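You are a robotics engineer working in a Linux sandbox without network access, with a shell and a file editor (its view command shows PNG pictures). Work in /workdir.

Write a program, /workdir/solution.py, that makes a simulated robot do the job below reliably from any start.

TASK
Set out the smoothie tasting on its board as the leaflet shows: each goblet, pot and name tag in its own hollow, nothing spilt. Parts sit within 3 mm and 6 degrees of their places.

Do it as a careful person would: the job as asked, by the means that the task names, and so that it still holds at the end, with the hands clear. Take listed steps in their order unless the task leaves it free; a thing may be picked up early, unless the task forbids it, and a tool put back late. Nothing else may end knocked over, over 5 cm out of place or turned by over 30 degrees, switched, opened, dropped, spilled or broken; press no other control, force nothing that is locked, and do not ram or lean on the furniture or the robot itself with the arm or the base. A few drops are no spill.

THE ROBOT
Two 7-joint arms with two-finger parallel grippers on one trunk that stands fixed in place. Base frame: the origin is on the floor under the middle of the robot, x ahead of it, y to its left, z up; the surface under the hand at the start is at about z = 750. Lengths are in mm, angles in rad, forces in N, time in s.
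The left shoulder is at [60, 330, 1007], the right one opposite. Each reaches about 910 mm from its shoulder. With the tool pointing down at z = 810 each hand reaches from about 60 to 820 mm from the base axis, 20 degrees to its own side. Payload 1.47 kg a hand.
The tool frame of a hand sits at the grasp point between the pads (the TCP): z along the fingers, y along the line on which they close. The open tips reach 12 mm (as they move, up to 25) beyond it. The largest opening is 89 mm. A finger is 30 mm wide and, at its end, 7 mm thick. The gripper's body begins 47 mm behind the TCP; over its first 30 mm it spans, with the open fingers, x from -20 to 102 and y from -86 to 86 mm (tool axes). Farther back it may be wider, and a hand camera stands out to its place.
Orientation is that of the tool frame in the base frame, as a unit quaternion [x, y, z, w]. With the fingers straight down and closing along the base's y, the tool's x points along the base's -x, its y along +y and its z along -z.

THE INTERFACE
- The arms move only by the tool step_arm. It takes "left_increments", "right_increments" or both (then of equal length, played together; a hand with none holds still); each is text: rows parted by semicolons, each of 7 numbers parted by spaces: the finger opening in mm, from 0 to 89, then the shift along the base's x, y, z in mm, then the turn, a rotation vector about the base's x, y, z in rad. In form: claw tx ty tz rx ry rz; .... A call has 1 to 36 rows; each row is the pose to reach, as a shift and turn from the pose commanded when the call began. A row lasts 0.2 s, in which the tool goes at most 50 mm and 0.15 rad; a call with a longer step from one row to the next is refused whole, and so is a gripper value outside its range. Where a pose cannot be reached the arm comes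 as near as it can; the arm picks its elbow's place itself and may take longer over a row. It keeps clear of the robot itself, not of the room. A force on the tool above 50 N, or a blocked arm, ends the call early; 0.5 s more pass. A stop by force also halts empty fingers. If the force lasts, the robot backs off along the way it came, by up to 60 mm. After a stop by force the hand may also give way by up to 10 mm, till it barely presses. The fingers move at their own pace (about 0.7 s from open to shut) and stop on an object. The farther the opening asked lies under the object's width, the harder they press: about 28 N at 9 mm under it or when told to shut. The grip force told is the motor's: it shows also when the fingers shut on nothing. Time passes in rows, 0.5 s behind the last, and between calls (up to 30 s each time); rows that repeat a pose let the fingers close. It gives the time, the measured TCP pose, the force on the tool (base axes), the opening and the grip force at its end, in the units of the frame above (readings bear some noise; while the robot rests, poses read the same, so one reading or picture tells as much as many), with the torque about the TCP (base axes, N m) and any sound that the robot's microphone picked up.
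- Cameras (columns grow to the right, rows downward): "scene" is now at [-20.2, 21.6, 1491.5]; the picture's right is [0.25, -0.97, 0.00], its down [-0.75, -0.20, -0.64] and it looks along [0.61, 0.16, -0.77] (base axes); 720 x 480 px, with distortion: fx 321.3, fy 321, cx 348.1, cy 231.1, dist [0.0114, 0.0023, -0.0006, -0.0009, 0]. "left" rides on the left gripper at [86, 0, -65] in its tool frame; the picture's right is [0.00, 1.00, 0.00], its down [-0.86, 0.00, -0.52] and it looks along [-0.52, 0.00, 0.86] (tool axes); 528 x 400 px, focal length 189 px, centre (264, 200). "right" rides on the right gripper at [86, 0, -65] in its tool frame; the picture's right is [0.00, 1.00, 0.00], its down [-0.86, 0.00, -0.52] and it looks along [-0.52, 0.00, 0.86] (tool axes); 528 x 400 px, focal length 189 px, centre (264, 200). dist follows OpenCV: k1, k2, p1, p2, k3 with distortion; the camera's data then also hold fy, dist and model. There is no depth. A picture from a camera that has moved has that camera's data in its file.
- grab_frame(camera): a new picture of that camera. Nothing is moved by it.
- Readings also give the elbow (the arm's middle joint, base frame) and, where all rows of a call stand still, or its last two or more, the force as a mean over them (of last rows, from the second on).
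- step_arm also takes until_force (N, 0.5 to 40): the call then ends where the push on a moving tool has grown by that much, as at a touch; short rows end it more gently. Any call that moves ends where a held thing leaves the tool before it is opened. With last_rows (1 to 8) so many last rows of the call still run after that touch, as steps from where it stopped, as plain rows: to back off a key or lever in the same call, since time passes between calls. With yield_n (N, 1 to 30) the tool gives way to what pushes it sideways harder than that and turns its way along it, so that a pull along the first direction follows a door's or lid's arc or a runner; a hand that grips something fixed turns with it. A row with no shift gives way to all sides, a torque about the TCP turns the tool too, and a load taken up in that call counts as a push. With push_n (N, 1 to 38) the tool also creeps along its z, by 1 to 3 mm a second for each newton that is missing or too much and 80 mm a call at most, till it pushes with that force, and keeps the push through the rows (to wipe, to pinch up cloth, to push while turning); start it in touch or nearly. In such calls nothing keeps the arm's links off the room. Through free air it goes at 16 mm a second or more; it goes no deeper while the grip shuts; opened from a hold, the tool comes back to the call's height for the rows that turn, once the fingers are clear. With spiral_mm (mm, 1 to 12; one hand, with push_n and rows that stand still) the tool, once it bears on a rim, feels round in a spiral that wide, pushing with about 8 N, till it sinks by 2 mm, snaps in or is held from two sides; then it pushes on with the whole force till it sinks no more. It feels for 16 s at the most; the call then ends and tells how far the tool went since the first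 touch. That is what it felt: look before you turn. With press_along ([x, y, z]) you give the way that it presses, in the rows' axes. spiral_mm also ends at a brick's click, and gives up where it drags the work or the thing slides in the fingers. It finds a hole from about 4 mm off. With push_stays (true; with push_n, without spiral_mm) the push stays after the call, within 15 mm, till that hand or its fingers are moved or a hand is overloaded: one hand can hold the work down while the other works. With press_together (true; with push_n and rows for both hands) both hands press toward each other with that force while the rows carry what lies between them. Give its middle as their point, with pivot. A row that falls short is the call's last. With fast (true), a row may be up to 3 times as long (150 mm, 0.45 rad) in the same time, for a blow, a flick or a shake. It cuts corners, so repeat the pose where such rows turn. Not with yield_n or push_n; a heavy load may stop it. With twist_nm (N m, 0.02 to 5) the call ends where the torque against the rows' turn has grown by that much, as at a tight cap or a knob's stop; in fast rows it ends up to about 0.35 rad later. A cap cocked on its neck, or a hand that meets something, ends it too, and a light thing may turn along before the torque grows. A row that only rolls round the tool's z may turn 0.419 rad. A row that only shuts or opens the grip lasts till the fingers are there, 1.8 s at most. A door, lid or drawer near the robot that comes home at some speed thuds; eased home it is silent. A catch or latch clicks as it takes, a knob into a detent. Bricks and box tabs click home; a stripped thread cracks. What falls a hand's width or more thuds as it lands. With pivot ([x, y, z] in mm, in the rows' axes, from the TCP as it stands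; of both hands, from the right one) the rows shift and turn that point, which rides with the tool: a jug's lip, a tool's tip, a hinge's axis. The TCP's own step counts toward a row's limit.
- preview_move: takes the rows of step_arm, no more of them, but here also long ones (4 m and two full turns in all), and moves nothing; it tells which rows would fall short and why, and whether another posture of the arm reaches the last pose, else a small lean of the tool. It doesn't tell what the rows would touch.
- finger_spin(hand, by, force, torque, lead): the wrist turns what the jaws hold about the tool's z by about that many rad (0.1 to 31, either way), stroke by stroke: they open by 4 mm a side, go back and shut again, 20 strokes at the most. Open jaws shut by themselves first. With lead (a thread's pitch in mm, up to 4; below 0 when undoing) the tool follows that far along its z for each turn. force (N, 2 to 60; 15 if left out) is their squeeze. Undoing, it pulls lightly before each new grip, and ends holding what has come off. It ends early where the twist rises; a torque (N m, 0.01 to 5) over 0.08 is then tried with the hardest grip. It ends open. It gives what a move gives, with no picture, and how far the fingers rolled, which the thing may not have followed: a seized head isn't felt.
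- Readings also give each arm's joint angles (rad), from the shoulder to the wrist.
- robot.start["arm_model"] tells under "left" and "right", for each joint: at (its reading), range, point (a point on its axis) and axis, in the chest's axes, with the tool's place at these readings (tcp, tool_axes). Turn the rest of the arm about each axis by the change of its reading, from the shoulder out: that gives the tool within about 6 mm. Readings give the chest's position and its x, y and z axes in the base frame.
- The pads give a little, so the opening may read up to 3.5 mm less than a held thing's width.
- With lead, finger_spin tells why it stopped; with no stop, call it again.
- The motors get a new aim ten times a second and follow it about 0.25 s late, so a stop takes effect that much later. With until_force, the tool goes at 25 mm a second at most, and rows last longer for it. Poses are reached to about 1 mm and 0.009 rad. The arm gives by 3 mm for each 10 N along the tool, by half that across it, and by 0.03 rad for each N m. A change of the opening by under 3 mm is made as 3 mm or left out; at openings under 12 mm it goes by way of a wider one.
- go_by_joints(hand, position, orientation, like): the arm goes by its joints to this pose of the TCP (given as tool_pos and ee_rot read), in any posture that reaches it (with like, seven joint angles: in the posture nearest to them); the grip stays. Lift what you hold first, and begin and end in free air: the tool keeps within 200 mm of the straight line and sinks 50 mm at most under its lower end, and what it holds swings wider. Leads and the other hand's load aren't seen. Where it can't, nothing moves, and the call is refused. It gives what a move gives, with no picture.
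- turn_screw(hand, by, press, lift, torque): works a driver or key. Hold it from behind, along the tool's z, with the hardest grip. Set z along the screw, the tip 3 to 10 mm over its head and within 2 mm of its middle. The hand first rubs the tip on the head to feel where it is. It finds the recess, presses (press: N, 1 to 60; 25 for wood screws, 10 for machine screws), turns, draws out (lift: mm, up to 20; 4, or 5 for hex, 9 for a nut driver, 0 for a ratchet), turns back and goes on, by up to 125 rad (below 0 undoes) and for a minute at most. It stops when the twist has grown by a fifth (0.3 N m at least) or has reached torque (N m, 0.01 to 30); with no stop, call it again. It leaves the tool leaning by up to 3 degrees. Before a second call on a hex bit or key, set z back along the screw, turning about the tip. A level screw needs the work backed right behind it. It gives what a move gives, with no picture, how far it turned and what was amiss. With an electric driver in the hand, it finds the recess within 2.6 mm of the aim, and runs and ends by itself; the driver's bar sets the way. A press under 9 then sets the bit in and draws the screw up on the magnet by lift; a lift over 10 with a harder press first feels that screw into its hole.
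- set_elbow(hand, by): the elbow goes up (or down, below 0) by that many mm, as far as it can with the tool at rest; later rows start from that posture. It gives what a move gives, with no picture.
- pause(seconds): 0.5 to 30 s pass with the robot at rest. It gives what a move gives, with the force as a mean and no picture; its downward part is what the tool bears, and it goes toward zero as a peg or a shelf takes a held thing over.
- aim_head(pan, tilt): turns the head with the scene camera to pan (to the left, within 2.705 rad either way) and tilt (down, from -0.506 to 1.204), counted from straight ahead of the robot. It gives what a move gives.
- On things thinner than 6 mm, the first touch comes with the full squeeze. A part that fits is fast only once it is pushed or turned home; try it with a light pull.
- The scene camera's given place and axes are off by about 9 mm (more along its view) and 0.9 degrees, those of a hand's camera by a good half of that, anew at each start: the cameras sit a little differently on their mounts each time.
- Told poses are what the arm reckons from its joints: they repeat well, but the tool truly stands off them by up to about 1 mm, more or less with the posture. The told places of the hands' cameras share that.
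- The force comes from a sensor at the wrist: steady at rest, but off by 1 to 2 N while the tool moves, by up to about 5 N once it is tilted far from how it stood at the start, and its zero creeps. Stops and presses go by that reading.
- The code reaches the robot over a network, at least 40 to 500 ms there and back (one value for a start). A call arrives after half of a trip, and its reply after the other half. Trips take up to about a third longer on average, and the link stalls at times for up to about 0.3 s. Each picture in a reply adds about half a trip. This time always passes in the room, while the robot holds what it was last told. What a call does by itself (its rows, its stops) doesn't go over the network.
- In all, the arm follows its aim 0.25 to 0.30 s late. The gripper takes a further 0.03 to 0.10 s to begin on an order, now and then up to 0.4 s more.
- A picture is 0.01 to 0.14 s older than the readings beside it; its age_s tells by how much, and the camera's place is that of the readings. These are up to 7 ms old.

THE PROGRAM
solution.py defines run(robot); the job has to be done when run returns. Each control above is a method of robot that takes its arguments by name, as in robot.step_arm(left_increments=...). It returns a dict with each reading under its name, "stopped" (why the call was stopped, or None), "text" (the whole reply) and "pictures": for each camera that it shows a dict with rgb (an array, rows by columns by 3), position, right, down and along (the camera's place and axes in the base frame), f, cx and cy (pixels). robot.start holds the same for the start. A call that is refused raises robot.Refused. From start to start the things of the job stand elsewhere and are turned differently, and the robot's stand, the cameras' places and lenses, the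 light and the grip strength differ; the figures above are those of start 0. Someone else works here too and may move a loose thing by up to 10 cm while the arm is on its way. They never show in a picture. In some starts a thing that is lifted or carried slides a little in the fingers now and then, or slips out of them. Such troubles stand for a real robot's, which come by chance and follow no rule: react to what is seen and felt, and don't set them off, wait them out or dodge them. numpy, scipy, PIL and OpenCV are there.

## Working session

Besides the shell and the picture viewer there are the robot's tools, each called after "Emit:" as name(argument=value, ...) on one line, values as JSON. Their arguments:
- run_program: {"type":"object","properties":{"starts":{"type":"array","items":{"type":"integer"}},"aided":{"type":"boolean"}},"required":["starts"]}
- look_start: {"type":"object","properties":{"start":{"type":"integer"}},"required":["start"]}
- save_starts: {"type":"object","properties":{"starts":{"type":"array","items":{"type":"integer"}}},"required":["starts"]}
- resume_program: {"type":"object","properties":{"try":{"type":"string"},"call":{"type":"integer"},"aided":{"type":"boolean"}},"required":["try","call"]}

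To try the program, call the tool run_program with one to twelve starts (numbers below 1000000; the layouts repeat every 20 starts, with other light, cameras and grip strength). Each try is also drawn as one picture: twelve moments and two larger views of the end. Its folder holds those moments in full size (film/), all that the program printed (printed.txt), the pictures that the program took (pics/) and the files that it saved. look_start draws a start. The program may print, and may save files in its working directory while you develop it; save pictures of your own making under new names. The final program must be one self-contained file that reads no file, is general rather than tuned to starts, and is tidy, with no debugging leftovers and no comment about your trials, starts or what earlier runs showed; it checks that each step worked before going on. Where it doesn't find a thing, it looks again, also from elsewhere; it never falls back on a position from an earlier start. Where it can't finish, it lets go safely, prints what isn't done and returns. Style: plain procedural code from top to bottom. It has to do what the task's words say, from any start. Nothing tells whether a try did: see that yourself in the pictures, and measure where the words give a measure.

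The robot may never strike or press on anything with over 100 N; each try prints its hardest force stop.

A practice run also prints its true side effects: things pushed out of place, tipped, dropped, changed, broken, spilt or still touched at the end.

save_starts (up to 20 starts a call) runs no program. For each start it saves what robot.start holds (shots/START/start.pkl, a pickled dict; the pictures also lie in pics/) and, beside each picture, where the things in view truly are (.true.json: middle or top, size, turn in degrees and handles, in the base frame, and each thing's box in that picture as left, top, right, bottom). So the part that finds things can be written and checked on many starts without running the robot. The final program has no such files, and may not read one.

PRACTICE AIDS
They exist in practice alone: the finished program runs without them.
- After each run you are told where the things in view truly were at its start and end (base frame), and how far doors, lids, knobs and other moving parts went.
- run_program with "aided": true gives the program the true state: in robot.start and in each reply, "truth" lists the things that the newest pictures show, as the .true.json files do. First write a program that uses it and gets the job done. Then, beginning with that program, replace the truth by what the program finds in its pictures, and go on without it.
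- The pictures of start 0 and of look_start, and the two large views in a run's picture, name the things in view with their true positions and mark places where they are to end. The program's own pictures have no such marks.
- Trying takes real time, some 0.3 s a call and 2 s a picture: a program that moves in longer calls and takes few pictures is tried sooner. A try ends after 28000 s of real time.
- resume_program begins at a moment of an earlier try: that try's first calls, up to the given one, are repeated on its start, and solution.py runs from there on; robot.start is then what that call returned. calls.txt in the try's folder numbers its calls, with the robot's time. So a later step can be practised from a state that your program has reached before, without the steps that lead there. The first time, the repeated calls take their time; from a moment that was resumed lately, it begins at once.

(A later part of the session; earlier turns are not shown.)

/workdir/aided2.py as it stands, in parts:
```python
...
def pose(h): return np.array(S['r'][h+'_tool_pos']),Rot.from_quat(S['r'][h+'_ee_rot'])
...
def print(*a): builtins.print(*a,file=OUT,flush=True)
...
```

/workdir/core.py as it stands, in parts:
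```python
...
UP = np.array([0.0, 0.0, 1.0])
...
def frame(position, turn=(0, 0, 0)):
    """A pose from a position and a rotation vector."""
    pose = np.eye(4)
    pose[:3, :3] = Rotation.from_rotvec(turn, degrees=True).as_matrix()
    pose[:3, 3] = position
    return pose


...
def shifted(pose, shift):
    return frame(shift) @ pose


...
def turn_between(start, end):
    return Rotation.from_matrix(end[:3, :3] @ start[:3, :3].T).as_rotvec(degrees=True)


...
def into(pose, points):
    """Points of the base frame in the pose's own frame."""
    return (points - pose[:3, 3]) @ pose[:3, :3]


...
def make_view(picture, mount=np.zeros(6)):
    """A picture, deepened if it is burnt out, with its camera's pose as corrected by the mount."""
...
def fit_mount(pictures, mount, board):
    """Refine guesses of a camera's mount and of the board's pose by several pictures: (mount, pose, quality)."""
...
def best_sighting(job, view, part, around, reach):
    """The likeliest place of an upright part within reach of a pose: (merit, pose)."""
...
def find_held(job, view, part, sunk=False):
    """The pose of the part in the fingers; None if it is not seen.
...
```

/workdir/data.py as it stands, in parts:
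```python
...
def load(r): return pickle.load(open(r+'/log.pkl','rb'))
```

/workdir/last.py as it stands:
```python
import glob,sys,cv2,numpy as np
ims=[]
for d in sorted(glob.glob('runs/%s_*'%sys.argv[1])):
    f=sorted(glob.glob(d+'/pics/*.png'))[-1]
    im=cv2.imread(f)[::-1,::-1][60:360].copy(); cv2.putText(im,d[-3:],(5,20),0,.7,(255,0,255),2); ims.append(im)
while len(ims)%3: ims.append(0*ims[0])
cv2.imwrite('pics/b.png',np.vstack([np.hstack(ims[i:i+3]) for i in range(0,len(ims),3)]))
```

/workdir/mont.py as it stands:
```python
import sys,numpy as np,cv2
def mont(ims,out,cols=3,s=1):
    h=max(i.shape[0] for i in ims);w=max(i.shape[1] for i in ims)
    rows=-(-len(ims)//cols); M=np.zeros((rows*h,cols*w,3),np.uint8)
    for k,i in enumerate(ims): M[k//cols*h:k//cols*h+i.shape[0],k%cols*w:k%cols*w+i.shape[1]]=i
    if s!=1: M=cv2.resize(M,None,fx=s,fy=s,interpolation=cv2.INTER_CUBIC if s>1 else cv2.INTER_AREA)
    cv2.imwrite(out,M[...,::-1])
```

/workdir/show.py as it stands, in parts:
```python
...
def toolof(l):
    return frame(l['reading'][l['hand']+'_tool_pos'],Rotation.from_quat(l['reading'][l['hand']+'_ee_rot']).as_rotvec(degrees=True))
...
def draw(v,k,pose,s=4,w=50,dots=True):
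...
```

Emit:
run_program(starts=[310,311,312,313,314,315,316,317,318,319])

```text
start 310: the program ran to its end; ended at 553 s after 367 calls; force stops 0; side effects: none; picture: runs/024_start310/film.png
truly, at the start (base frame, mm): tasting board middle [446.0, 69.0, 761.0], turned -90.0 degrees; red-stemmed goblet middle [614.0, 394.0, 806.0], turned -90.0 degrees; date pot middle [524.0, -259.0, 769.0], turned -90.0 degrees; date name tag middle [620.0, -166.0, 776.0], turned -90.0 degrees; blue-stemmed goblet middle [499.0, 304.0, 806.0], turned -90.0 degrees; sesame pot middle [652.0, -259.0, 769.0], turned -90.0 degrees; sesame name tag middle [458.0, -166.0, 776.0], turned -90.0 degrees; green-stemmed goblet middle [614.0, 304.0, 806.0], turned -90.0 degrees; mango pot middle [460.0, -259.0, 769.0], turned -90.0 degrees; mango name tag middle [566.0, -166.0, 776.0], turned -90.0 degrees; yellow-stemmed goblet middle [499.0, 394.0, 806.0], turned -90.0 degrees; berry pot middle [588.0, -259.0, 769.0], turned -90.0 degrees; berry name tag middle [512.0, -166.0, 776.0], turned -90.0 degrees; garnish tray middle [556.0, -211.0, 757.0], turned -90.0 degrees; goblet tray middle [556.0, 349.0, 756.0], turned -90.0 degrees; smoothie tasting leaflet middle [806.0, 69.0, 883.0], turned -90.0 degrees
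truly, at the end (base frame, mm): tasting board middle [446.0, 69.0, 761.0], turned -90.0 degrees; red-stemmed goblet middle [496.0, 173.0, 815.0], turned -90.0 degrees; date pot middle [430.0, 174.0, 778.0], turned -90.0 degrees; date name tag middle [382.0, 175.0, 785.0], turned -90.0 degrees; blue-stemmed goblet middle [496.0, 105.0, 815.0], turned -89.0 degrees; sesame pot middle [429.0, 104.0, 778.0], turned -90.0 degrees; sesame name tag middle [382.0, 104.0, 785.0], turned -90.0 degrees; green-stemmed goblet middle [496.0, 34.0, 815.0], turned -89.0 degrees; mango pot middle [430.0, 34.0, 778.0], turned -89.0 degrees; mango name tag middle [382.0, 33.0, 785.0], turned -90.0 degrees; yellow-stemmed goblet middle [496.0, -37.0, 815.0], turned -87.0 degrees; berry pot middle [430.0, -36.0, 778.0], turned -86.0 degrees; berry name tag middle [382.0, -35.0, 785.0], turned -90.0 degrees; goblet tray middle [556.0, 349.0, 756.0], turned -90.0 degrees; garnish tray middle [556.0, -211.0, 757.0], turned -90.0 degrees
The tasting is set out.

start 311: the program ran to its end; ended at 392 s after 311 calls; force stops 0; side effects: none; picture: runs/024_start311/film.png
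truly, at the start (base frame, mm): tasting board middle [446.0, 169.0, 761.0], turned -90.0 degrees; red-stemmed goblet middle [614.0, 494.0, 806.0], turned -90.0 degrees; date pot middle [524.0, -159.0, 769.0], turned -90.0 degrees; date name tag middle [620.0, -66.0, 776.0], turned -90.0 degrees; blue-stemmed goblet middle [499.0, 404.0, 806.0], turned -90.0 degrees; sesame pot middle [652.0, -159.0, 769.0], turned -90.0 degrees; sesame name tag middle [458.0, -66.0, 776.0], turned -90.0 degrees; green-stemmed goblet middle [614.0, 404.0, 806.0], turned -90.0 degrees; mango pot middle [460.0, -159.0, 769.0], turned -90.0 degrees; mango name tag middle [566.0, -66.0, 776.0], turned -90.0 degrees; yellow-stemmed goblet middle [499.0, 494.0, 806.0], turned -90.0 degrees; berry pot middle [588.0, -159.0, 769.0], turned -90.0 degrees; berry name tag middle [512.0, -66.0, 776.0], turned -90.0 degrees; garnish tray middle [556.0, -111.0, 757.0], turned -90.0 degrees; smoothie tasting leaflet middle [806.0, 169.0, 883.0], turned -90.0 degrees; goblet tray middle [556.0, 449.0, 756.0], turned -90.0 degrees
truly, at the end (base frame, mm): tasting board middle [446.0, 169.0, 761.0], turned -90.0 degrees; red-stemmed goblet middle [497.0, 273.0, 815.0], turned -90.0 degrees; date pot middle [431.0, 274.0, 778.0], turned -91.0 degrees; date name tag middle [382.0, 274.0, 785.0], turned -90.0 degrees; blue-stemmed goblet middle [497.0, 203.0, 815.0], turned -90.0 degrees; sesame pot middle [429.0, 204.0, 778.0], turned -90.0 degrees; sesame name tag middle [382.0, 204.0, 785.0], turned -90.0 degrees; green-stemmed goblet middle [497.0, 134.0, 815.0], turned -90.0 degrees; mango pot middle [430.0, 134.0, 778.0], turned -90.0 degrees; mango name tag middle [382.0, 134.0, 785.0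], turned -90.0 degrees; yellow-stemmed goblet middle [495.0, 64.0, 815.0], turned -90.0 degrees; berry pot middle [430.0, 64.0, 778.0], turned -90.0 degrees; berry name tag middle [381.0, 64.0, 785.0], turned -90.0 degrees; goblet tray middle [556.0, 449.0, 756.0], turned -90.0 degrees
The tasting is set out.

start 312: the program ran to its end; ended at 406 s after 312 calls; force stops 0; side effects: none; picture: runs/024_start312/film.png
truly, at the start (base frame, mm): tasting board middle [389.0, 18.0, 761.0], turned -88.0 degrees; red-stemmed goblet middle [564.0, 344.0, 806.0], turned -90.0 degrees; date pot middle [474.0, -309.0, 769.0], turned -90.0 degrees; date name tag middle [570.0, -216.0, 776.0], turned -90.0 degrees; blue-stemmed goblet middle [449.0, 254.0, 806.0], turned -90.0 degrees; sesame pot middle [602.0, -309.0, 769.0], turned -90.0 degrees; sesame name tag middle [408.0, -216.0, 776.0], turned -90.0 degrees; green-stemmed goblet middle [564.0, 254.0, 806.0], turned -90.0 degrees; mango pot middle [410.0, -309.0, 769.0], turned -90.0 degrees; mango name tag middle [516.0, -216.0, 776.0], turned -90.0 degrees; yellow-stemmed goblet middle [449.0, 344.0, 806.0], turned -90.0 degrees; berry pot middle [538.0, -309.0, 769.0], turned -90.0 degrees; berry name tag middle [462.0, -216.0, 776.0], turned -90.0 degrees; garnish tray middle [506.0, -261.0, 757.0], turned -90.0 degrees; goblet tray middle [506.0, 299.0, 756.0], turned -90.0 degrees
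truly, at the end (base frame, mm): tasting board middle [389.0, 18.0, 761.0], turned -88.0 degrees; red-stemmed goblet middle [434.0, 125.0, 815.0], turned -87.0 degrees; date pot middle [368.0, 122.0, 778.0], turned -88.0 degrees; date name tag middle [320.0, 120.0, 785.0], turned -87.0 degrees; blue-stemmed goblet middle [438.0, 54.0, 815.0], turned -87.0 degrees; sesame pot middle [370.0, 52.0, 778.0], turned -87.0 degrees; sesame name tag middle [322.0, 50.0, 785.0], turned -87.0 degrees; green-stemmed goblet middle [440.0, -15.0, 815.0], turned -88.0 degrees; mango pot middle [374.0, -18.0, 778.0], turned -87.0 degrees; mango name tag middle [326.0, -20.0, 785.0], turned -88.0 degrees; yellow-stemmed goblet middle [443.0, -85.0, 815.0], turned -84.0 degrees; berry pot middle [376.0, -88.0, 778.0], turned -87.0 degrees; berry name tag middle [330.0, -89.0, 785.0], turned -88.0 degrees; goblet tray middle [506.0, 299.0, 756.0], turned -90.0 degrees; garnish tray middle [506.0, -261.0, 757.0], turned -90.0 degrees
The tasting is set out.

start 313: the program ran to its end; ended at 487 s after 289 calls; force stops 0; side effects: none; picture: runs/024_start313/film.png
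truly, at the start (base frame, mm): tasting board middle [396.0, 19.0, 761.0], turned -90.0 degrees; red-stemmed goblet middle [564.0, 344.0, 806.0], turned -90.0 degrees; date pot middle [474.0, -309.0, 769.0], turned -90.0 degrees; date name tag middle [570.0, -216.0, 776.0], turned -90.0 degrees; blue-stemmed goblet middle [449.0, 254.0, 806.0], turned -90.0 degrees; sesame pot middle [602.0, -309.0, 769.0], turned -90.0 degrees; sesame name tag middle [408.0, -216.0, 776.0], turned -90.0 degrees; green-stemmed goblet middle [564.0, 254.0, 806.0], turned -90.0 degrees; mango pot middle [410.0, -309.0, 769.0], turned -90.0 degrees; mango name tag middle [516.0, -216.0, 776.0], turned -90.0 degrees; yellow-stemmed goblet middle [449.0, 344.0, 806.0], turned -90.0 degrees; berry pot middle [538.0, -309.0, 769.0], turned -90.0 degrees; berry name tag middle [462.0, -216.0, 776.0], turned -90.0 degrees; garnish tray middle [506.0, -261.0, 757.0], turned -90.0 degrees; smoothie tasting leaflet middle [756.0, 19.0, 883.0], turned -90.0 degrees; goblet tray middle [506.0, 299.0, 756.0], turned -90.0 degrees
truly, at the end (base frame, mm): tasting board middle [396.0, 19.0, 761.0], turned -90.0 degrees; red-stemmed goblet middle [446.0, 123.0, 815.0], turned -90.0 degrees; date pot middle [380.0, 124.0, 778.0], turned -89.0 degrees; date name tag middle [332.0, 124.0, 785.0], turned -90.0 degrees; blue-stemmed goblet middle [446.0, 53.0, 815.0], turned -90.0 degrees; sesame pot middle [380.0, 54.0, 778.0], turned -89.0 degrees; sesame name tag middle [332.0, 54.0, 785.0], turned -90.0 degrees; green-stemmed goblet middle [446.0, -16.0, 815.0], turned -90.0 degrees; mango pot middle [379.0, -16.0, 778.0], turned -90.0 degrees; mango name tag middle [331.0, -15.0, 785.0],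 turned -90.0 degrees; yellow-stemmed goblet middle [446.0, -87.0, 815.0], turned -90.0 degrees; berry pot middle [381.0, -86.0, 778.0], turned -90.0 degrees; berry name tag middle [332.0, -86.0, 785.0], turned -90.0 degrees; goblet tray middle [506.0, 299.0, 756.0], turned -90.0 degrees; garnish tray middle [506.0, -261.0, 757.0], turned -90.0 degrees
The tasting is set out.

start 314: the program ran to its end; ended at 414 s after 311 calls; force stops 0; side effects: none; picture: runs/024_start314/film.png
truly, at the start (base frame, mm): tasting board middle [539.0, 114.0, 761.0], turned -89.0 degrees; red-stemmed goblet middle [714.0, 444.0, 806.0], turned -90.0 degrees; date pot middle [624.0, -209.0, 769.0], turned -90.0 degrees; date name tag middle [720.0, -116.0, 776.0], turned -90.0 degrees; blue-stemmed goblet middle [599.0, 354.0, 806.0], turned -90.0 degrees; sesame pot middle [752.0, -209.0, 769.0], turned -90.0 degrees; sesame name tag middle [558.0, -116.0, 776.0], turned -90.0 degrees; green-stemmed goblet middle [714.0, 354.0, 806.0], turned -90.0 degrees; mango pot middle [560.0, -209.0, 769.0], turned -90.0 degrees; mango name tag middle [666.0, -116.0, 776.0], turned -90.0 degrees; yellow-stemmed goblet middle [599.0, 444.0, 806.0], turned -90.0 degrees; berry pot middle [688.0, -209.0, 769.0], turned -90.0 degrees; berry name tag middle [612.0, -116.0, 776.0], turned -90.0 degrees; garnish tray middle [656.0, -161.0, 757.0], turned -90.0 degrees
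truly, at the end (base frame, mm): tasting board middle [539.0, 114.0, 761.0], turned -89.0 degrees; red-stemmed goblet middle [586.0, 220.0, 815.0], turned -88.0 degrees; date pot middle [521.0, 219.0, 778.0], turned -88.0 degrees; date name tag middle [473.0, 217.0, 785.0], turned -89.0 degrees; blue-stemmed goblet middle [589.0, 150.0, 815.0], turned -87.0 degrees; sesame pot middle [523.0, 148.0, 778.0], turned -88.0 degrees; sesame name tag middle [474.0, 147.0, 785.0], turned -89.0 degrees; green-stemmed goblet middle [590.0, 80.0, 815.0], turned -89.0 degrees; mango pot middle [525.0, 79.0, 778.0], turned -88.0 degrees; mango name tag middle [476.0, 78.0, 785.0], turned -89.0 degrees; yellow-stemmed goblet middle [592.0, 10.0, 815.0], turned -88.0 degrees; berry pot middle [526.0, 9.0, 778.0], turned -88.0 degrees; berry name tag middle [478.0, 8.0, 785.0], turned -89.0 degrees; goblet tray middle [656.0, 399.0, 756.0], turned -90.0 degrees
The tasting is set out.

start 315: the program ran to its end; ended at 482 s after 295 calls; force stops 0; side effects: none; picture: runs/024_start315/film.png
truly, at the start (base frame, mm): tasting board middle [384.0, 167.0, 761.0], turned -89.0 degrees; red-stemmed goblet middle [564.0, 494.0, 806.0], turned -90.0 degrees; date pot middle [474.0, -159.0, 769.0], turned -90.0 degrees; date name tag middle [570.0, -66.0, 776.0], turned -90.0 degrees; blue-stemmed goblet middle [449.0, 404.0, 806.0], turned -90.0 degrees; sesame pot middle [602.0, -159.0, 769.0], turned -90.0 degrees; sesame name tag middle [408.0, -66.0, 776.0], turned -90.0 degrees; green-stemmed goblet middle [564.0, 404.0, 806.0], turned -90.0 degrees; mango pot middle [410.0, -159.0, 769.0], turned -90.0 degrees; mango name tag middle [516.0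, -66.0, 776.0], turned -90.0 degrees; yellow-stemmed goblet middle [449.0, 494.0, 806.0], turned -90.0 degrees; berry pot middle [538.0, -159.0, 769.0], turned -90.0 degrees; berry name tag middle [462.0, -66.0, 776.0], turned -90.0 degrees; garnish tray middle [506.0, -111.0, 757.0], turned -90.0 degrees; smoothie tasting leaflet middle [756.0, 169.0, 883.0], turned -90.0 degrees; goblet tray middle [506.0, 449.0, 756.0], turned -90.0 degrees
truly, at the end (base frame, mm): tasting board middle [384.0, 167.0, 761.0], turned -89.0 degrees; red-stemmed goblet middle [432.0, 272.0, 815.0], turned -86.0 degrees; date pot middle [366.0, 271.0, 778.0], turned -91.0 degrees; date name tag middle [318.0, 271.0, 785.0], turned -89.0 degrees; blue-stemmed goblet middle [433.0, 202.0, 815.0], turned -89.0 degrees; sesame pot middle [368.0, 201.0, 778.0], turned -89.0 degrees; sesame name tag middle [319.0, 201.0, 785.0], turned -89.0 degrees; green-stemmed goblet middle [434.0, 132.0, 815.0], turned -89.0 degrees; mango pot middle [369.0, 131.0, 778.0], turned -89.0 degrees; mango name tag middle [320.0, 132.0, 785.0], turned -90.0 degrees; yellow-stemmed goblet middle [435.0, 62.0, 815.0], turned -86.0 degrees; berry pot middle [369.0, 62.0, 778.0], turned -89.0 degrees; berry name tag middle [321.0, 62.0, 785.0], turned -89.0 degrees; goblet tray middle [506.0, 449.0, 756.0], turned -90.0 degrees
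The tasting is set out.

start 316: the program ran to its end; ended at 425 s after 292 calls; force stops 0; side effects: none; picture: runs/024_start316/film.png
truly, at the start (base frame, mm): tasting board middle [546.0, 219.0, 761.0], turned -90.0 degrees; red-stemmed goblet middle [714.0, 544.0, 806.0], turned -90.0 degrees; date pot middle [624.0, -109.0, 769.0], turned -90.0 degrees; date name tag middle [720.0, -16.0, 776.0], turned -90.0 degrees; blue-stemmed goblet middle [599.0, 454.0, 806.0], turned -90.0 degrees; sesame pot middle [752.0, -109.0, 769.0], turned -90.0 degrees; sesame name tag middle [558.0, -16.0, 776.0], turned -90.0 degrees; green-stemmed goblet middle [714.0, 454.0, 806.0], turned -90.0 degrees; mango pot middle [560.0, -109.0, 769.0], turned -90.0 degrees; mango name tag middle [666.0, -16.0, 776.0], turned -90.0 degrees; yellow-stemmed goblet middle [599.0, 544.0, 806.0], turned -90.0 degrees; berry pot middle [688.0, -109.0, 769.0], turned -90.0 degrees; berry name tag middle [612.0, -16.0, 776.0], turned -90.0 degrees; garnish tray middle [656.0, -61.0, 757.0], turned -90.0 degrees
truly, at the end (base frame, mm): tasting board middle [546.0, 219.0, 761.0], turned -90.0 degrees; red-stemmed goblet middle [596.0, 324.0, 815.0], turned -90.0 degrees; date pot middle [530.0, 323.0, 778.0], turned -91.0 degrees; date name tag middle [482.0, 324.0, 785.0], turned -89.0 degrees; blue-stemmed goblet middle [596.0, 254.0, 815.0], turned -90.0 degrees; sesame pot middle [529.0, 253.0, 778.0], turned -90.0 degrees; sesame name tag middle [482.0, 254.0, 785.0], turned -90.0 degrees; green-stemmed goblet middle [596.0, 183.0, 815.0], turned -90.0 degrees; mango pot middle [530.0, 184.0, 778.0], turned -90.0 degrees; mango name tag middle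 [482.0, 184.0, 785.0], turned -90.0 degrees; yellow-stemmed goblet middle [596.0, 113.0, 815.0], turned -90.0 degrees; berry pot middle [530.0, 113.0, 778.0], turned -89.0 degrees; berry name tag middle [482.0, 114.0, 785.0], turned -90.0 degrees; goblet tray middle [656.0, 499.0, 756.0], turned -90.0 degrees
The tasting is set out.

start 317: the program ran to its end; ended at 503 s after 293 calls; force stops 0; side effects: none; picture: runs/024_start317/film.png
truly, at the start (base frame, mm): tasting board middle [496.0, 69.0, 761.0], turned -90.0 degrees; red-stemmed goblet middle [664.0, 394.0, 806.0], turned -90.0 degrees; date pot middle [574.0, -259.0, 769.0], turned -90.0 degrees; date name tag middle [670.0, -166.0, 776.0], turned -90.0 degrees; blue-stemmed goblet middle [549.0, 304.0, 806.0], turned -90.0 degrees; sesame pot middle [702.0, -259.0, 769.0], turned -90.0 degrees; sesame name tag middle [508.0, -166.0, 776.0], turned -90.0 degrees; green-stemmed goblet middle [664.0, 304.0, 806.0], turned -90.0 degrees; mango pot middle [510.0, -259.0, 769.0], turned -90.0 degrees; mango name tag middle [616.0, -166.0, 776.0], turned -90.0 degrees; yellow-stemmed goblet middle [549.0, 394.0, 806.0], turned -90.0 degrees; berry pot middle [638.0, -259.0, 769.0], turned -90.0 degrees; berry name tag middle [562.0, -166.0, 776.0], turned -90.0 degrees; garnish tray middle [606.0, -211.0, 757.0], turned -90.0 degrees
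truly, at the end (base frame, mm): tasting board middle [496.0, 69.0, 761.0], turned -90.0 degrees; red-stemmed goblet middle [547.0, 174.0, 815.0], turned -89.0 degrees; date pot middle [480.0, 174.0, 778.0], turned -90.0 degrees; date name tag middle [432.0, 174.0, 785.0], turned -90.0 degrees; blue-stemmed goblet middle [546.0, 103.0, 815.0], turned -86.0 degrees; sesame pot middle [479.0, 104.0, 778.0], turned -87.0 degrees; sesame name tag middle [432.0, 104.0, 785.0], turned -90.0 degrees; green-stemmed goblet middle [546.0, 34.0, 815.0], turned -90.0 degrees; mango pot middle [480.0, 34.0, 778.0], turned -90.0 degrees; mango name tag middle [432.0, 34.0, 785.0], turned -90.0 degrees; yellow-stemmed goblet middle [546.0, -37.0, 815.0], turned -87.0 degrees; berry pot middle [480.0, -36.0, 778.0], turned -89.0 degrees; berry name tag middle [432.0, -36.0, 785.0], turned -90.0 degrees; goblet tray middle [606.0, 349.0, 756.0], turned -90.0 degrees
The tasting is set out.

start 318: the program ran to its end; ended at 374 s after 297 calls; force stops 0; side effects: none; picture: runs/024_start318/film.png
truly, at the start (base frame, mm): tasting board middle [430.0, 120.0, 761.0], turned -92.0 degrees; red-stemmed goblet middle [613.0, 444.0, 806.0], turned -90.0 degrees; date pot middle [524.0, -209.0, 769.0], turned -90.0 degrees; date name tag middle [620.0, -116.0, 776.0], turned -90.0 degrees; blue-stemmed goblet middle [498.0, 354.0, 806.0], turned -90.0 degrees; sesame pot middle [652.0, -209.0, 769.0], turned -90.0 degrees; sesame name tag middle [458.0, -116.0, 776.0], turned -90.0 degrees; green-stemmed goblet middle [613.0, 354.0, 806.0], turned -90.0 degrees; mango pot middle [460.0, -209.0, 769.0], turned -90.0 degrees; mango name tag middle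 [566.0, -116.0, 776.0], turned -90.0 degrees; yellow-stemmed goblet middle [498.0, 444.0, 806.0], turned -90.0 degrees; berry pot middle [588.0, -209.0, 769.0], turned -90.0 degrees; berry name tag middle [512.0, -116.0, 776.0], turned -90.0 degrees; garnish tray middle [556.0, -161.0, 757.0], turned -90.0 degrees
truly, at the end (base frame, mm): tasting board middle [430.0, 120.0, 761.0], turned -92.0 degrees; red-stemmed goblet middle [482.0, 224.0, 815.0], turned -91.0 degrees; date pot middle [417.0, 226.0, 778.0], turned -91.0 degrees; date name tag middle [368.0, 228.0, 785.0], turned -92.0 degrees; blue-stemmed goblet middle [481.0, 154.0, 815.0], turned -91.0 degrees; sesame pot middle [414.0, 156.0, 778.0], turned -91.0 degrees; sesame name tag middle [366.0, 158.0, 785.0], turned -92.0 degrees; green-stemmed goblet middle [479.0, 84.0, 815.0], turned -91.0 degrees; mango pot middle [413.0, 86.0, 778.0], turned -91.0 degrees; mango name tag middle [365.0, 87.0, 785.0], turned -91.0 degrees; yellow-stemmed goblet middle [477.0, 14.0, 815.0], turned -92.0 degrees; berry pot middle [412.0, 16.0, 778.0], turned -91.0 degrees; berry name tag middle [363.0, 18.0, 785.0], turned -92.0 degrees; goblet tray middle [556.0, 399.0, 756.0], turned -90.0 degrees
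The tasting is set out.

start 319: the program ran to its end; ended at 386 s after 299 calls; force stops 0; side effects: none; picture: runs/024_start319/film.png
truly, at the start (base frame, mm): tasting board middle [446.0, 69.0, 761.0], turned -90.0 degrees; red-stemmed goblet middle [614.0, 394.0, 806.0], turned -90.0 degrees; date pot middle [524.0, -259.0, 769.0], turned -90.0 degrees; date name tag middle [620.0, -166.0, 776.0], turned -90.0 degrees; blue-stemmed goblet middle [499.0, 304.0, 806.0], turned -90.0 degrees; sesame pot middle [652.0, -259.0, 769.0], turned -90.0 degrees; sesame name tag middle [458.0, -166.0, 776.0], turned -90.0 degrees; green-stemmed goblet middle [614.0, 304.0, 806.0], turned -90.0 degrees; mango pot middle [460.0, -259.0, 769.0], turned -90.0 degrees; mango name tag middle [566.0, -166.0, 776.0], turned -90.0 degrees; yellow-stemmed goblet middle [499.0, 394.0, 806.0], turned -90.0 degrees; berry pot middle [588.0, -259.0, 769.0], turned -90.0 degrees; berry name tag middle [512.0, -166.0, 776.0], turned -90.0 degrees; garnish tray middle [556.0, -211.0, 757.0], turned -90.0 degrees
truly, at the end (base frame, mm): tasting board middle [446.0, 69.0, 761.0], turned -90.0 degrees; red-stemmed goblet middle [496.0, 174.0, 815.0], turned -90.0 degrees; date pot middle [430.0, 174.0, 778.0], turned -90.0 degrees; date name tag middle [383.0, 174.0, 785.0], turned -89.0 degrees; blue-stemmed goblet middle [496.0, 104.0, 815.0], turned -90.0 degrees; sesame pot middle [429.0, 104.0, 778.0], turned -90.0 degrees; sesame name tag middle [382.0, 104.0, 785.0], turned -90.0 degrees; green-stemmed goblet middle [496.0, 33.0, 815.0], turned -90.0 degrees; mango pot middle [430.0, 34.0, 778.0], turned -89.0 degrees; mango name tag middle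 [382.0, 34.0, 785.0], turned -90.0 degrees; yellow-stemmed goblet middle [496.0, -37.0, 815.0], turned -90.0 degrees; berry pot middle [430.0, -36.0, 778.0], turned -89.0 degrees; berry name tag middle [383.0, -36.0, 785.0], turned -89.0 degrees; goblet tray middle [556.0, 349.0, 756.0], turned -90.0 degrees; garnish tray middle [556.0, -211.0, 757.0], turned -90.0 degrees
The tasting is set out.
```

```bash
cd /workdir; python3 last.py 024; cp pics/b.png pics/b_last.png; cat > seq.py <<'EOF'
import glob,json,sys,numpy as np
out=[]
for f in sorted(glob.glob(f'/workdir/runs/{sys.argv[1]}/pics/*.json')):
    j=json.load(open(f)); n=f.split('/')[-1][:-5]
    if 'position' in j and int(sys.argv[2])<=int(n[:3])<=int(sys.argv[3]): out.append('%s%s(%d,%d,%d)'%(n[:3],n[4],*j['position']))
print(' '.join(out))
EOF
python3 seq.py 024_start310 0 400
```

```text
000l(361,114,1094) 000r(359,-249,1139) 000s(-20,11,1488) 004s(-20,11,1488) 007r(421,155,1014) 010r(335,68,984) 013r(354,69,918) 017r(380,-196,1039) 022l(436,-15,1015) 025l(348,68,984) 027l(369,69,919) 031l(384,307,1040) 034l(598,278,1038) 036l(600,308,969) 038l(600,307,969) 041l(601,307,893) 046l(482,87,1025) 049l(484,89,923) 051l(483,88,922) 054l(483,88,902) 057l(483,88,978) 062l(482,187,1039) 065l(485,217,969) 067l(486,218,969) 070l(486,218,893) 075l(483,19,1025) 078l(485,18,922) 080l(484,18,923) 082l(484,18,923) 085l(484,19,903) 088l(484,18,978) 093l(597,188,1039) 095l(600,217,968) 097l(601,217,969) 100l(600,217,894) 105l(482,-52,1026) 107l(484,-51,923) 109l(485,-52,904) 113l(484,-51,980) 118l(482,279,1039) 120l(485,309,969) 122l(486,307,968) 125l(485,307,893) 130l(483,-123,1026) 132l(484,-122,922) 134l(485,-123,902) 138l(484,-123,977) 142r(408,-243,1013) 145r(439,-247,894) 147r(439,-246,892) 149r(438,-246,855) 154r(343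,186,923) 156r(344,185,884) 158r(345,186,864) 161r(345,186,902) 166r(535,-243,1014) 168r(565,-246,893) 170r(566,-246,893) 176r(536,-242,1014) 178r(555,-218,894) 180r(555,-219,893) 182r(555,-218,855) 187r(344,116,923) 189r(343,115,886) 192r(344,116,866) 195r(343,115,903) 199r(344,-242,1014) 201r(374,-247,893) 204r(374,-246,893) 206r(374,-246,855) 210r(344,45,924) 212r(344,45,884) 215r(345,46,864) 218r(344,46,902) 222r(473,-243,1014) 224r(503,-246,893) 226r(502,-246,892) 229r(502,-246,854) 233r(344,-23,923) 235r(338,-24,874) 237r(338,-25,874) 241r(338,-25,876) 244r(338,-26,878) 246r(336,-25,872) 249r(336,-25,874) 251r(340,-25,873) 253r(340,-26,872) 255r(340,-25,873) 259r(339,-25,876) 261r(338,-27,872) 263r(338,-27,873) 266r(338,-27,875) 268r(338,-23,873) 271r(338,-23,875) 273r(335,-25,873) 277r(336,-25,876) 279r(341,-27,872) 294r(306,69,1011) 296r(473,-242,1014) 298r(503,-245,893) 300r(503,-245,893) 302r(503,-245,854) 307r(344,-24,923) 309r(343,-24,884) 311r(344,-23,863) 314r(343,-23,902) 319r(503,-166,1014) 321r(532,-164,906) 323r(534,-165,907) 325r(533,-165,861) 329r(295,174,933) 331r(296,174,890) 334r(296,175,871) 337r(296,175,915) 341r(341,-164,1014) 343r(371,-164,907) 345r(371,-165,907) 347r(371,-165,862) 352r(295,104,933) 354r(295,103,890) 356r(295,104,891) 358r(296,104,871) 361r(295,104,916) 365r(449,-165,1014) 367r(479,-165,907) 369r(479,-165,907) 372r(479,-165,861) 376r(295,36,933) 378r(295,33,890) 380r(295,32,870) 383r(295,33,916) 387r(396,-165,1013) 390r(425,-164,907) 392r(425,-164,906) 394r(425,-165,862) 398r(296,-33,933) 400r(295,-36,892)
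```

View /workdir/pics/b_last.png

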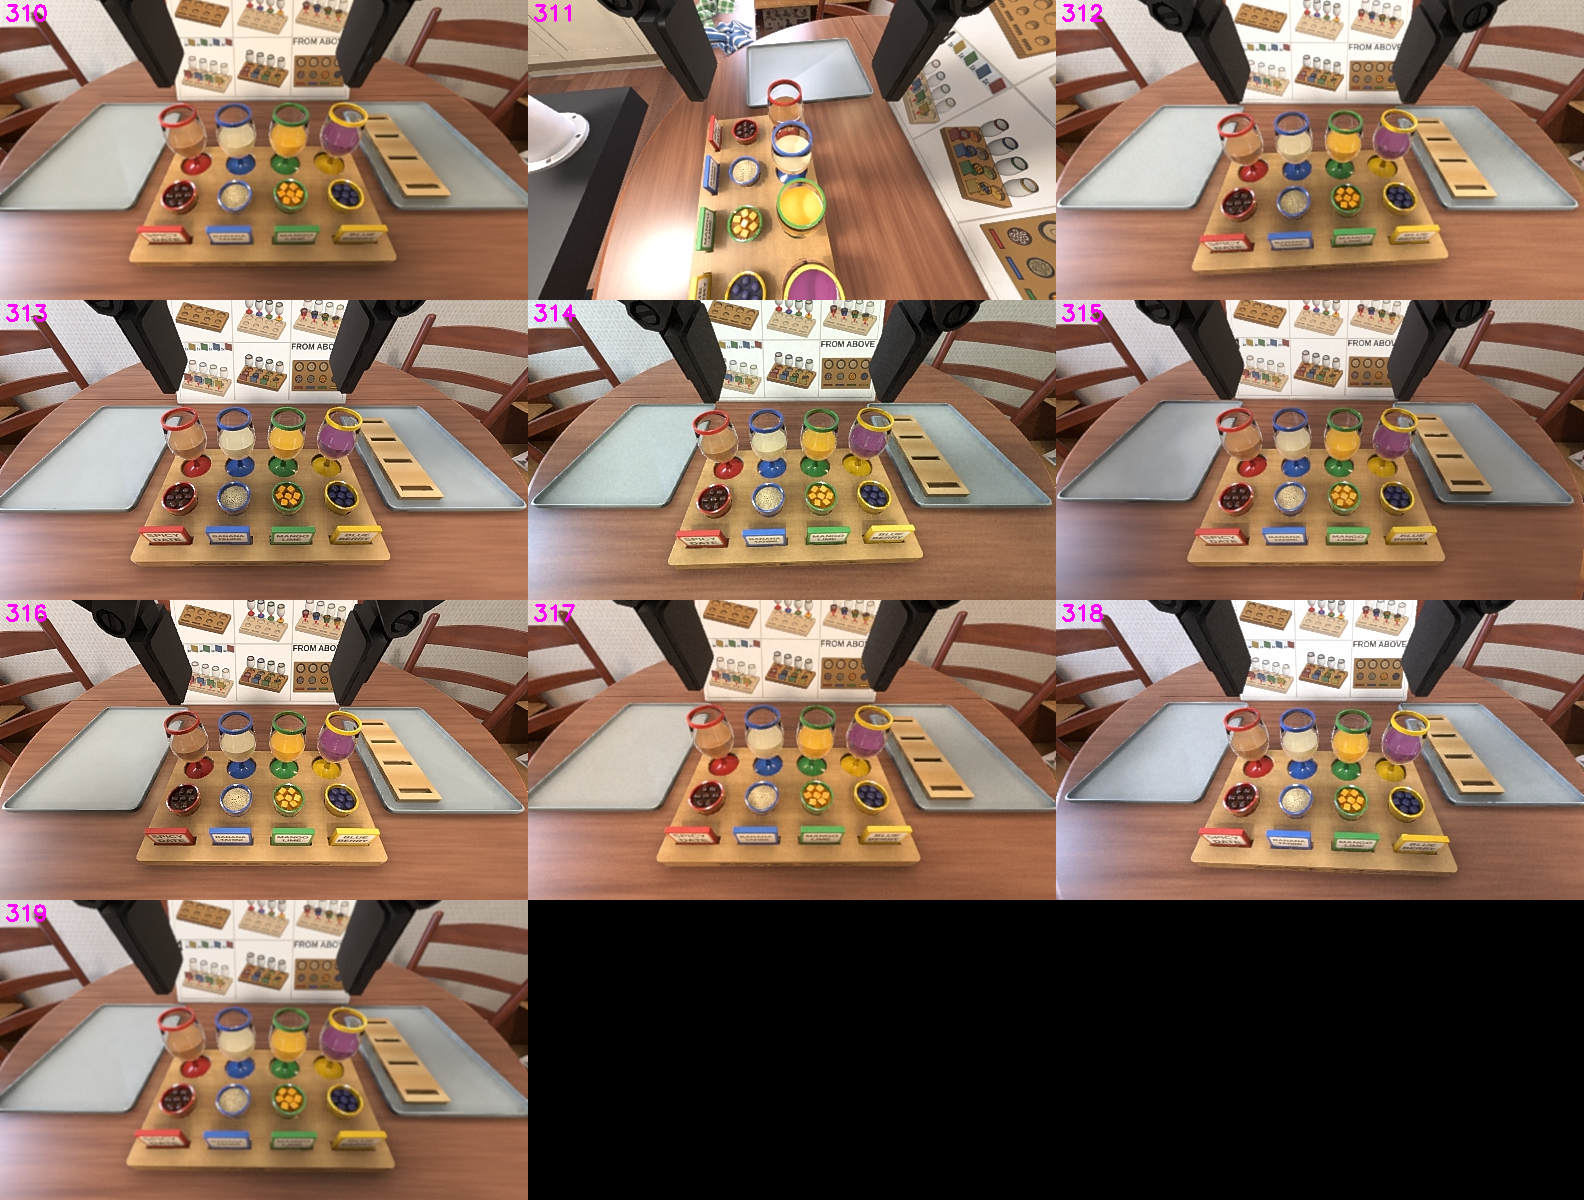

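```bash
cd /workdir; cat > off3.py <<'EOF'
import sys,json,glob,cv2,numpy as np,pickle
from core import *
import core
from types import SimpleNamespace as NS
from show import toolof,draw,mont
def pic(d,n):
    f=glob.glob(f'runs/{d}/pics/{n:03d}_*.png')[0]; j=json.load(open(f[:-3]+'json')); j['rgb']=cv2.imread(f)[...,::-1].copy(); return j
L=pickle.load(open('runs/021_start217/log.pkl','rb'))
l=[l for l in L if l['hand']=='right'][5]; CAM=np.linalg.inv(toolof(l))@make_view(l['pic']).pose
def toolp(p): return make_view(p).pose@np.linalg.inv(CAM)
def rd(T): return {'right_tool_pos':T[:3,3],'right_ee_rot':Rotation.from_matrix(T[:3,:3]).as_quat()}
d='024_start310'
guesses = [np.r_[shift, 0, 0, 0] for shift in [(0, 0, 0), *product((-6, 6), (-6, 6), (-10, 10))]]
mount,board,q=max((fit_mount([pic(d,n) for n in (7,10,13)],g,frame([446,69,773])) for g in guesses),key=lambda f:f[2])
if __name__=='__main__':
    print(mount.round(1),board[:3,3].round(1),q)
    part=('pot','yellow'); 
    job=NS(hand='right',board=board,parts={}); 
    v=make_view(pic(d,229),mount); m,p0=best_sighting(job,v,part,frame([588,-259,754]),30); print(m,p0[:3,3].round(1))
    T=toolp(pic(d,229)); p0=shifted(frame(p0[:3,3]),-into(T,p0[:3,3]+30*UP)[1]*T[:3,1]); g0=np.linalg.inv(p0)@T; job.grip=g0; ims=[draw(v,part,p0,4,50)]
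    _fit=core.fit; Q=[]
    def f(*a,**k):
        r=_fit(*a,**k); Q.append(r); return r
    core.fit=f
    for n in (233,235,237,241,244):
        p=pic(d,n); T=toolp(p); job.reading=rd(T); v=make_view(p,mount); Q.clear(); pose=find_held(job,v,part)
        job.grip=np.linalg.inv(pose)@T; nom=T@np.linalg.inv(g0)
        print(n,'fit-nom',(pose[:3,3]-nom[:3,3]).round(1),turn_between(nom,pose).round(1))
        print('    ',*['%s %.2f;'%((a[:3,3]-nom[:3,3]).round(1),b) for a,b in Q])
        if n in(233,235): ims+= [draw(v,part,pose,4,50),draw(v,part,nom,4,50),draw(v,part,nom,4,50,False)]
    mont(ims,'pics/b.png',4)
EOF
python3 off3.py
```

```text
[-2.3 -4.7  4.6 -0.  -0.1 -0. ] [446.1  69.7 772.4] 0.9518779342723005
1.388238952407297 [ 588.5 -258.6  753.3]
233 fit-nom [ 1.2 -1.2  4.9] [-2.1  2.7  0. ]
     [ 0.  -0.1  0.1] 0.02; [ 2.6 -1.   3.8] 0.62; [ 1.2 -1.2  4.9] 0.91; [ 7.3 -0.9 -1.4] 0.26; [  0.9  -3.3 -11.6] 0.06; [ 1.2 -1.2  4.8] 0.89; [ 1.7 -1.2  4.6] 0.85;
235 fit-nom [ 0.5 -1.1  5.1] [-1.9  3.1  0. ]
     [ 0.5 -1.1  5.1] 0.68; [-0.  -1.1  5.5] 0.68; [-2.  -1.4  7.3] 0.45; [ 0.8 -1.5  4.2] 0.72; [ 1.7 -3.1 -6.3] 0.04; [ 0.5 -1.4  4.4] 0.70; [-0.  -1.2  5.6] 0.72;
237 fit-nom [ 0.1 -1.3  5.3] [-2.1  3.2 -0. ]
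     [ 0.1 -1.3  5.3] 0.85; [-0.  -1.4  5.4] 0.83;
241 fit-nom [ 0.  -1.2  5.5] [-2.1  3.1 -0. ]
     [ 0.  -1.2  5.5] 0.83; [-0.1 -1.2  5.6] 0.83;
244 fit-nom [-0.  -1.2  5.4] [-2.1  3.2 -0. ]
     [-0.  -1.2  5.4] 0.89; [-0.  -1.2  5.4] 0.91;
```

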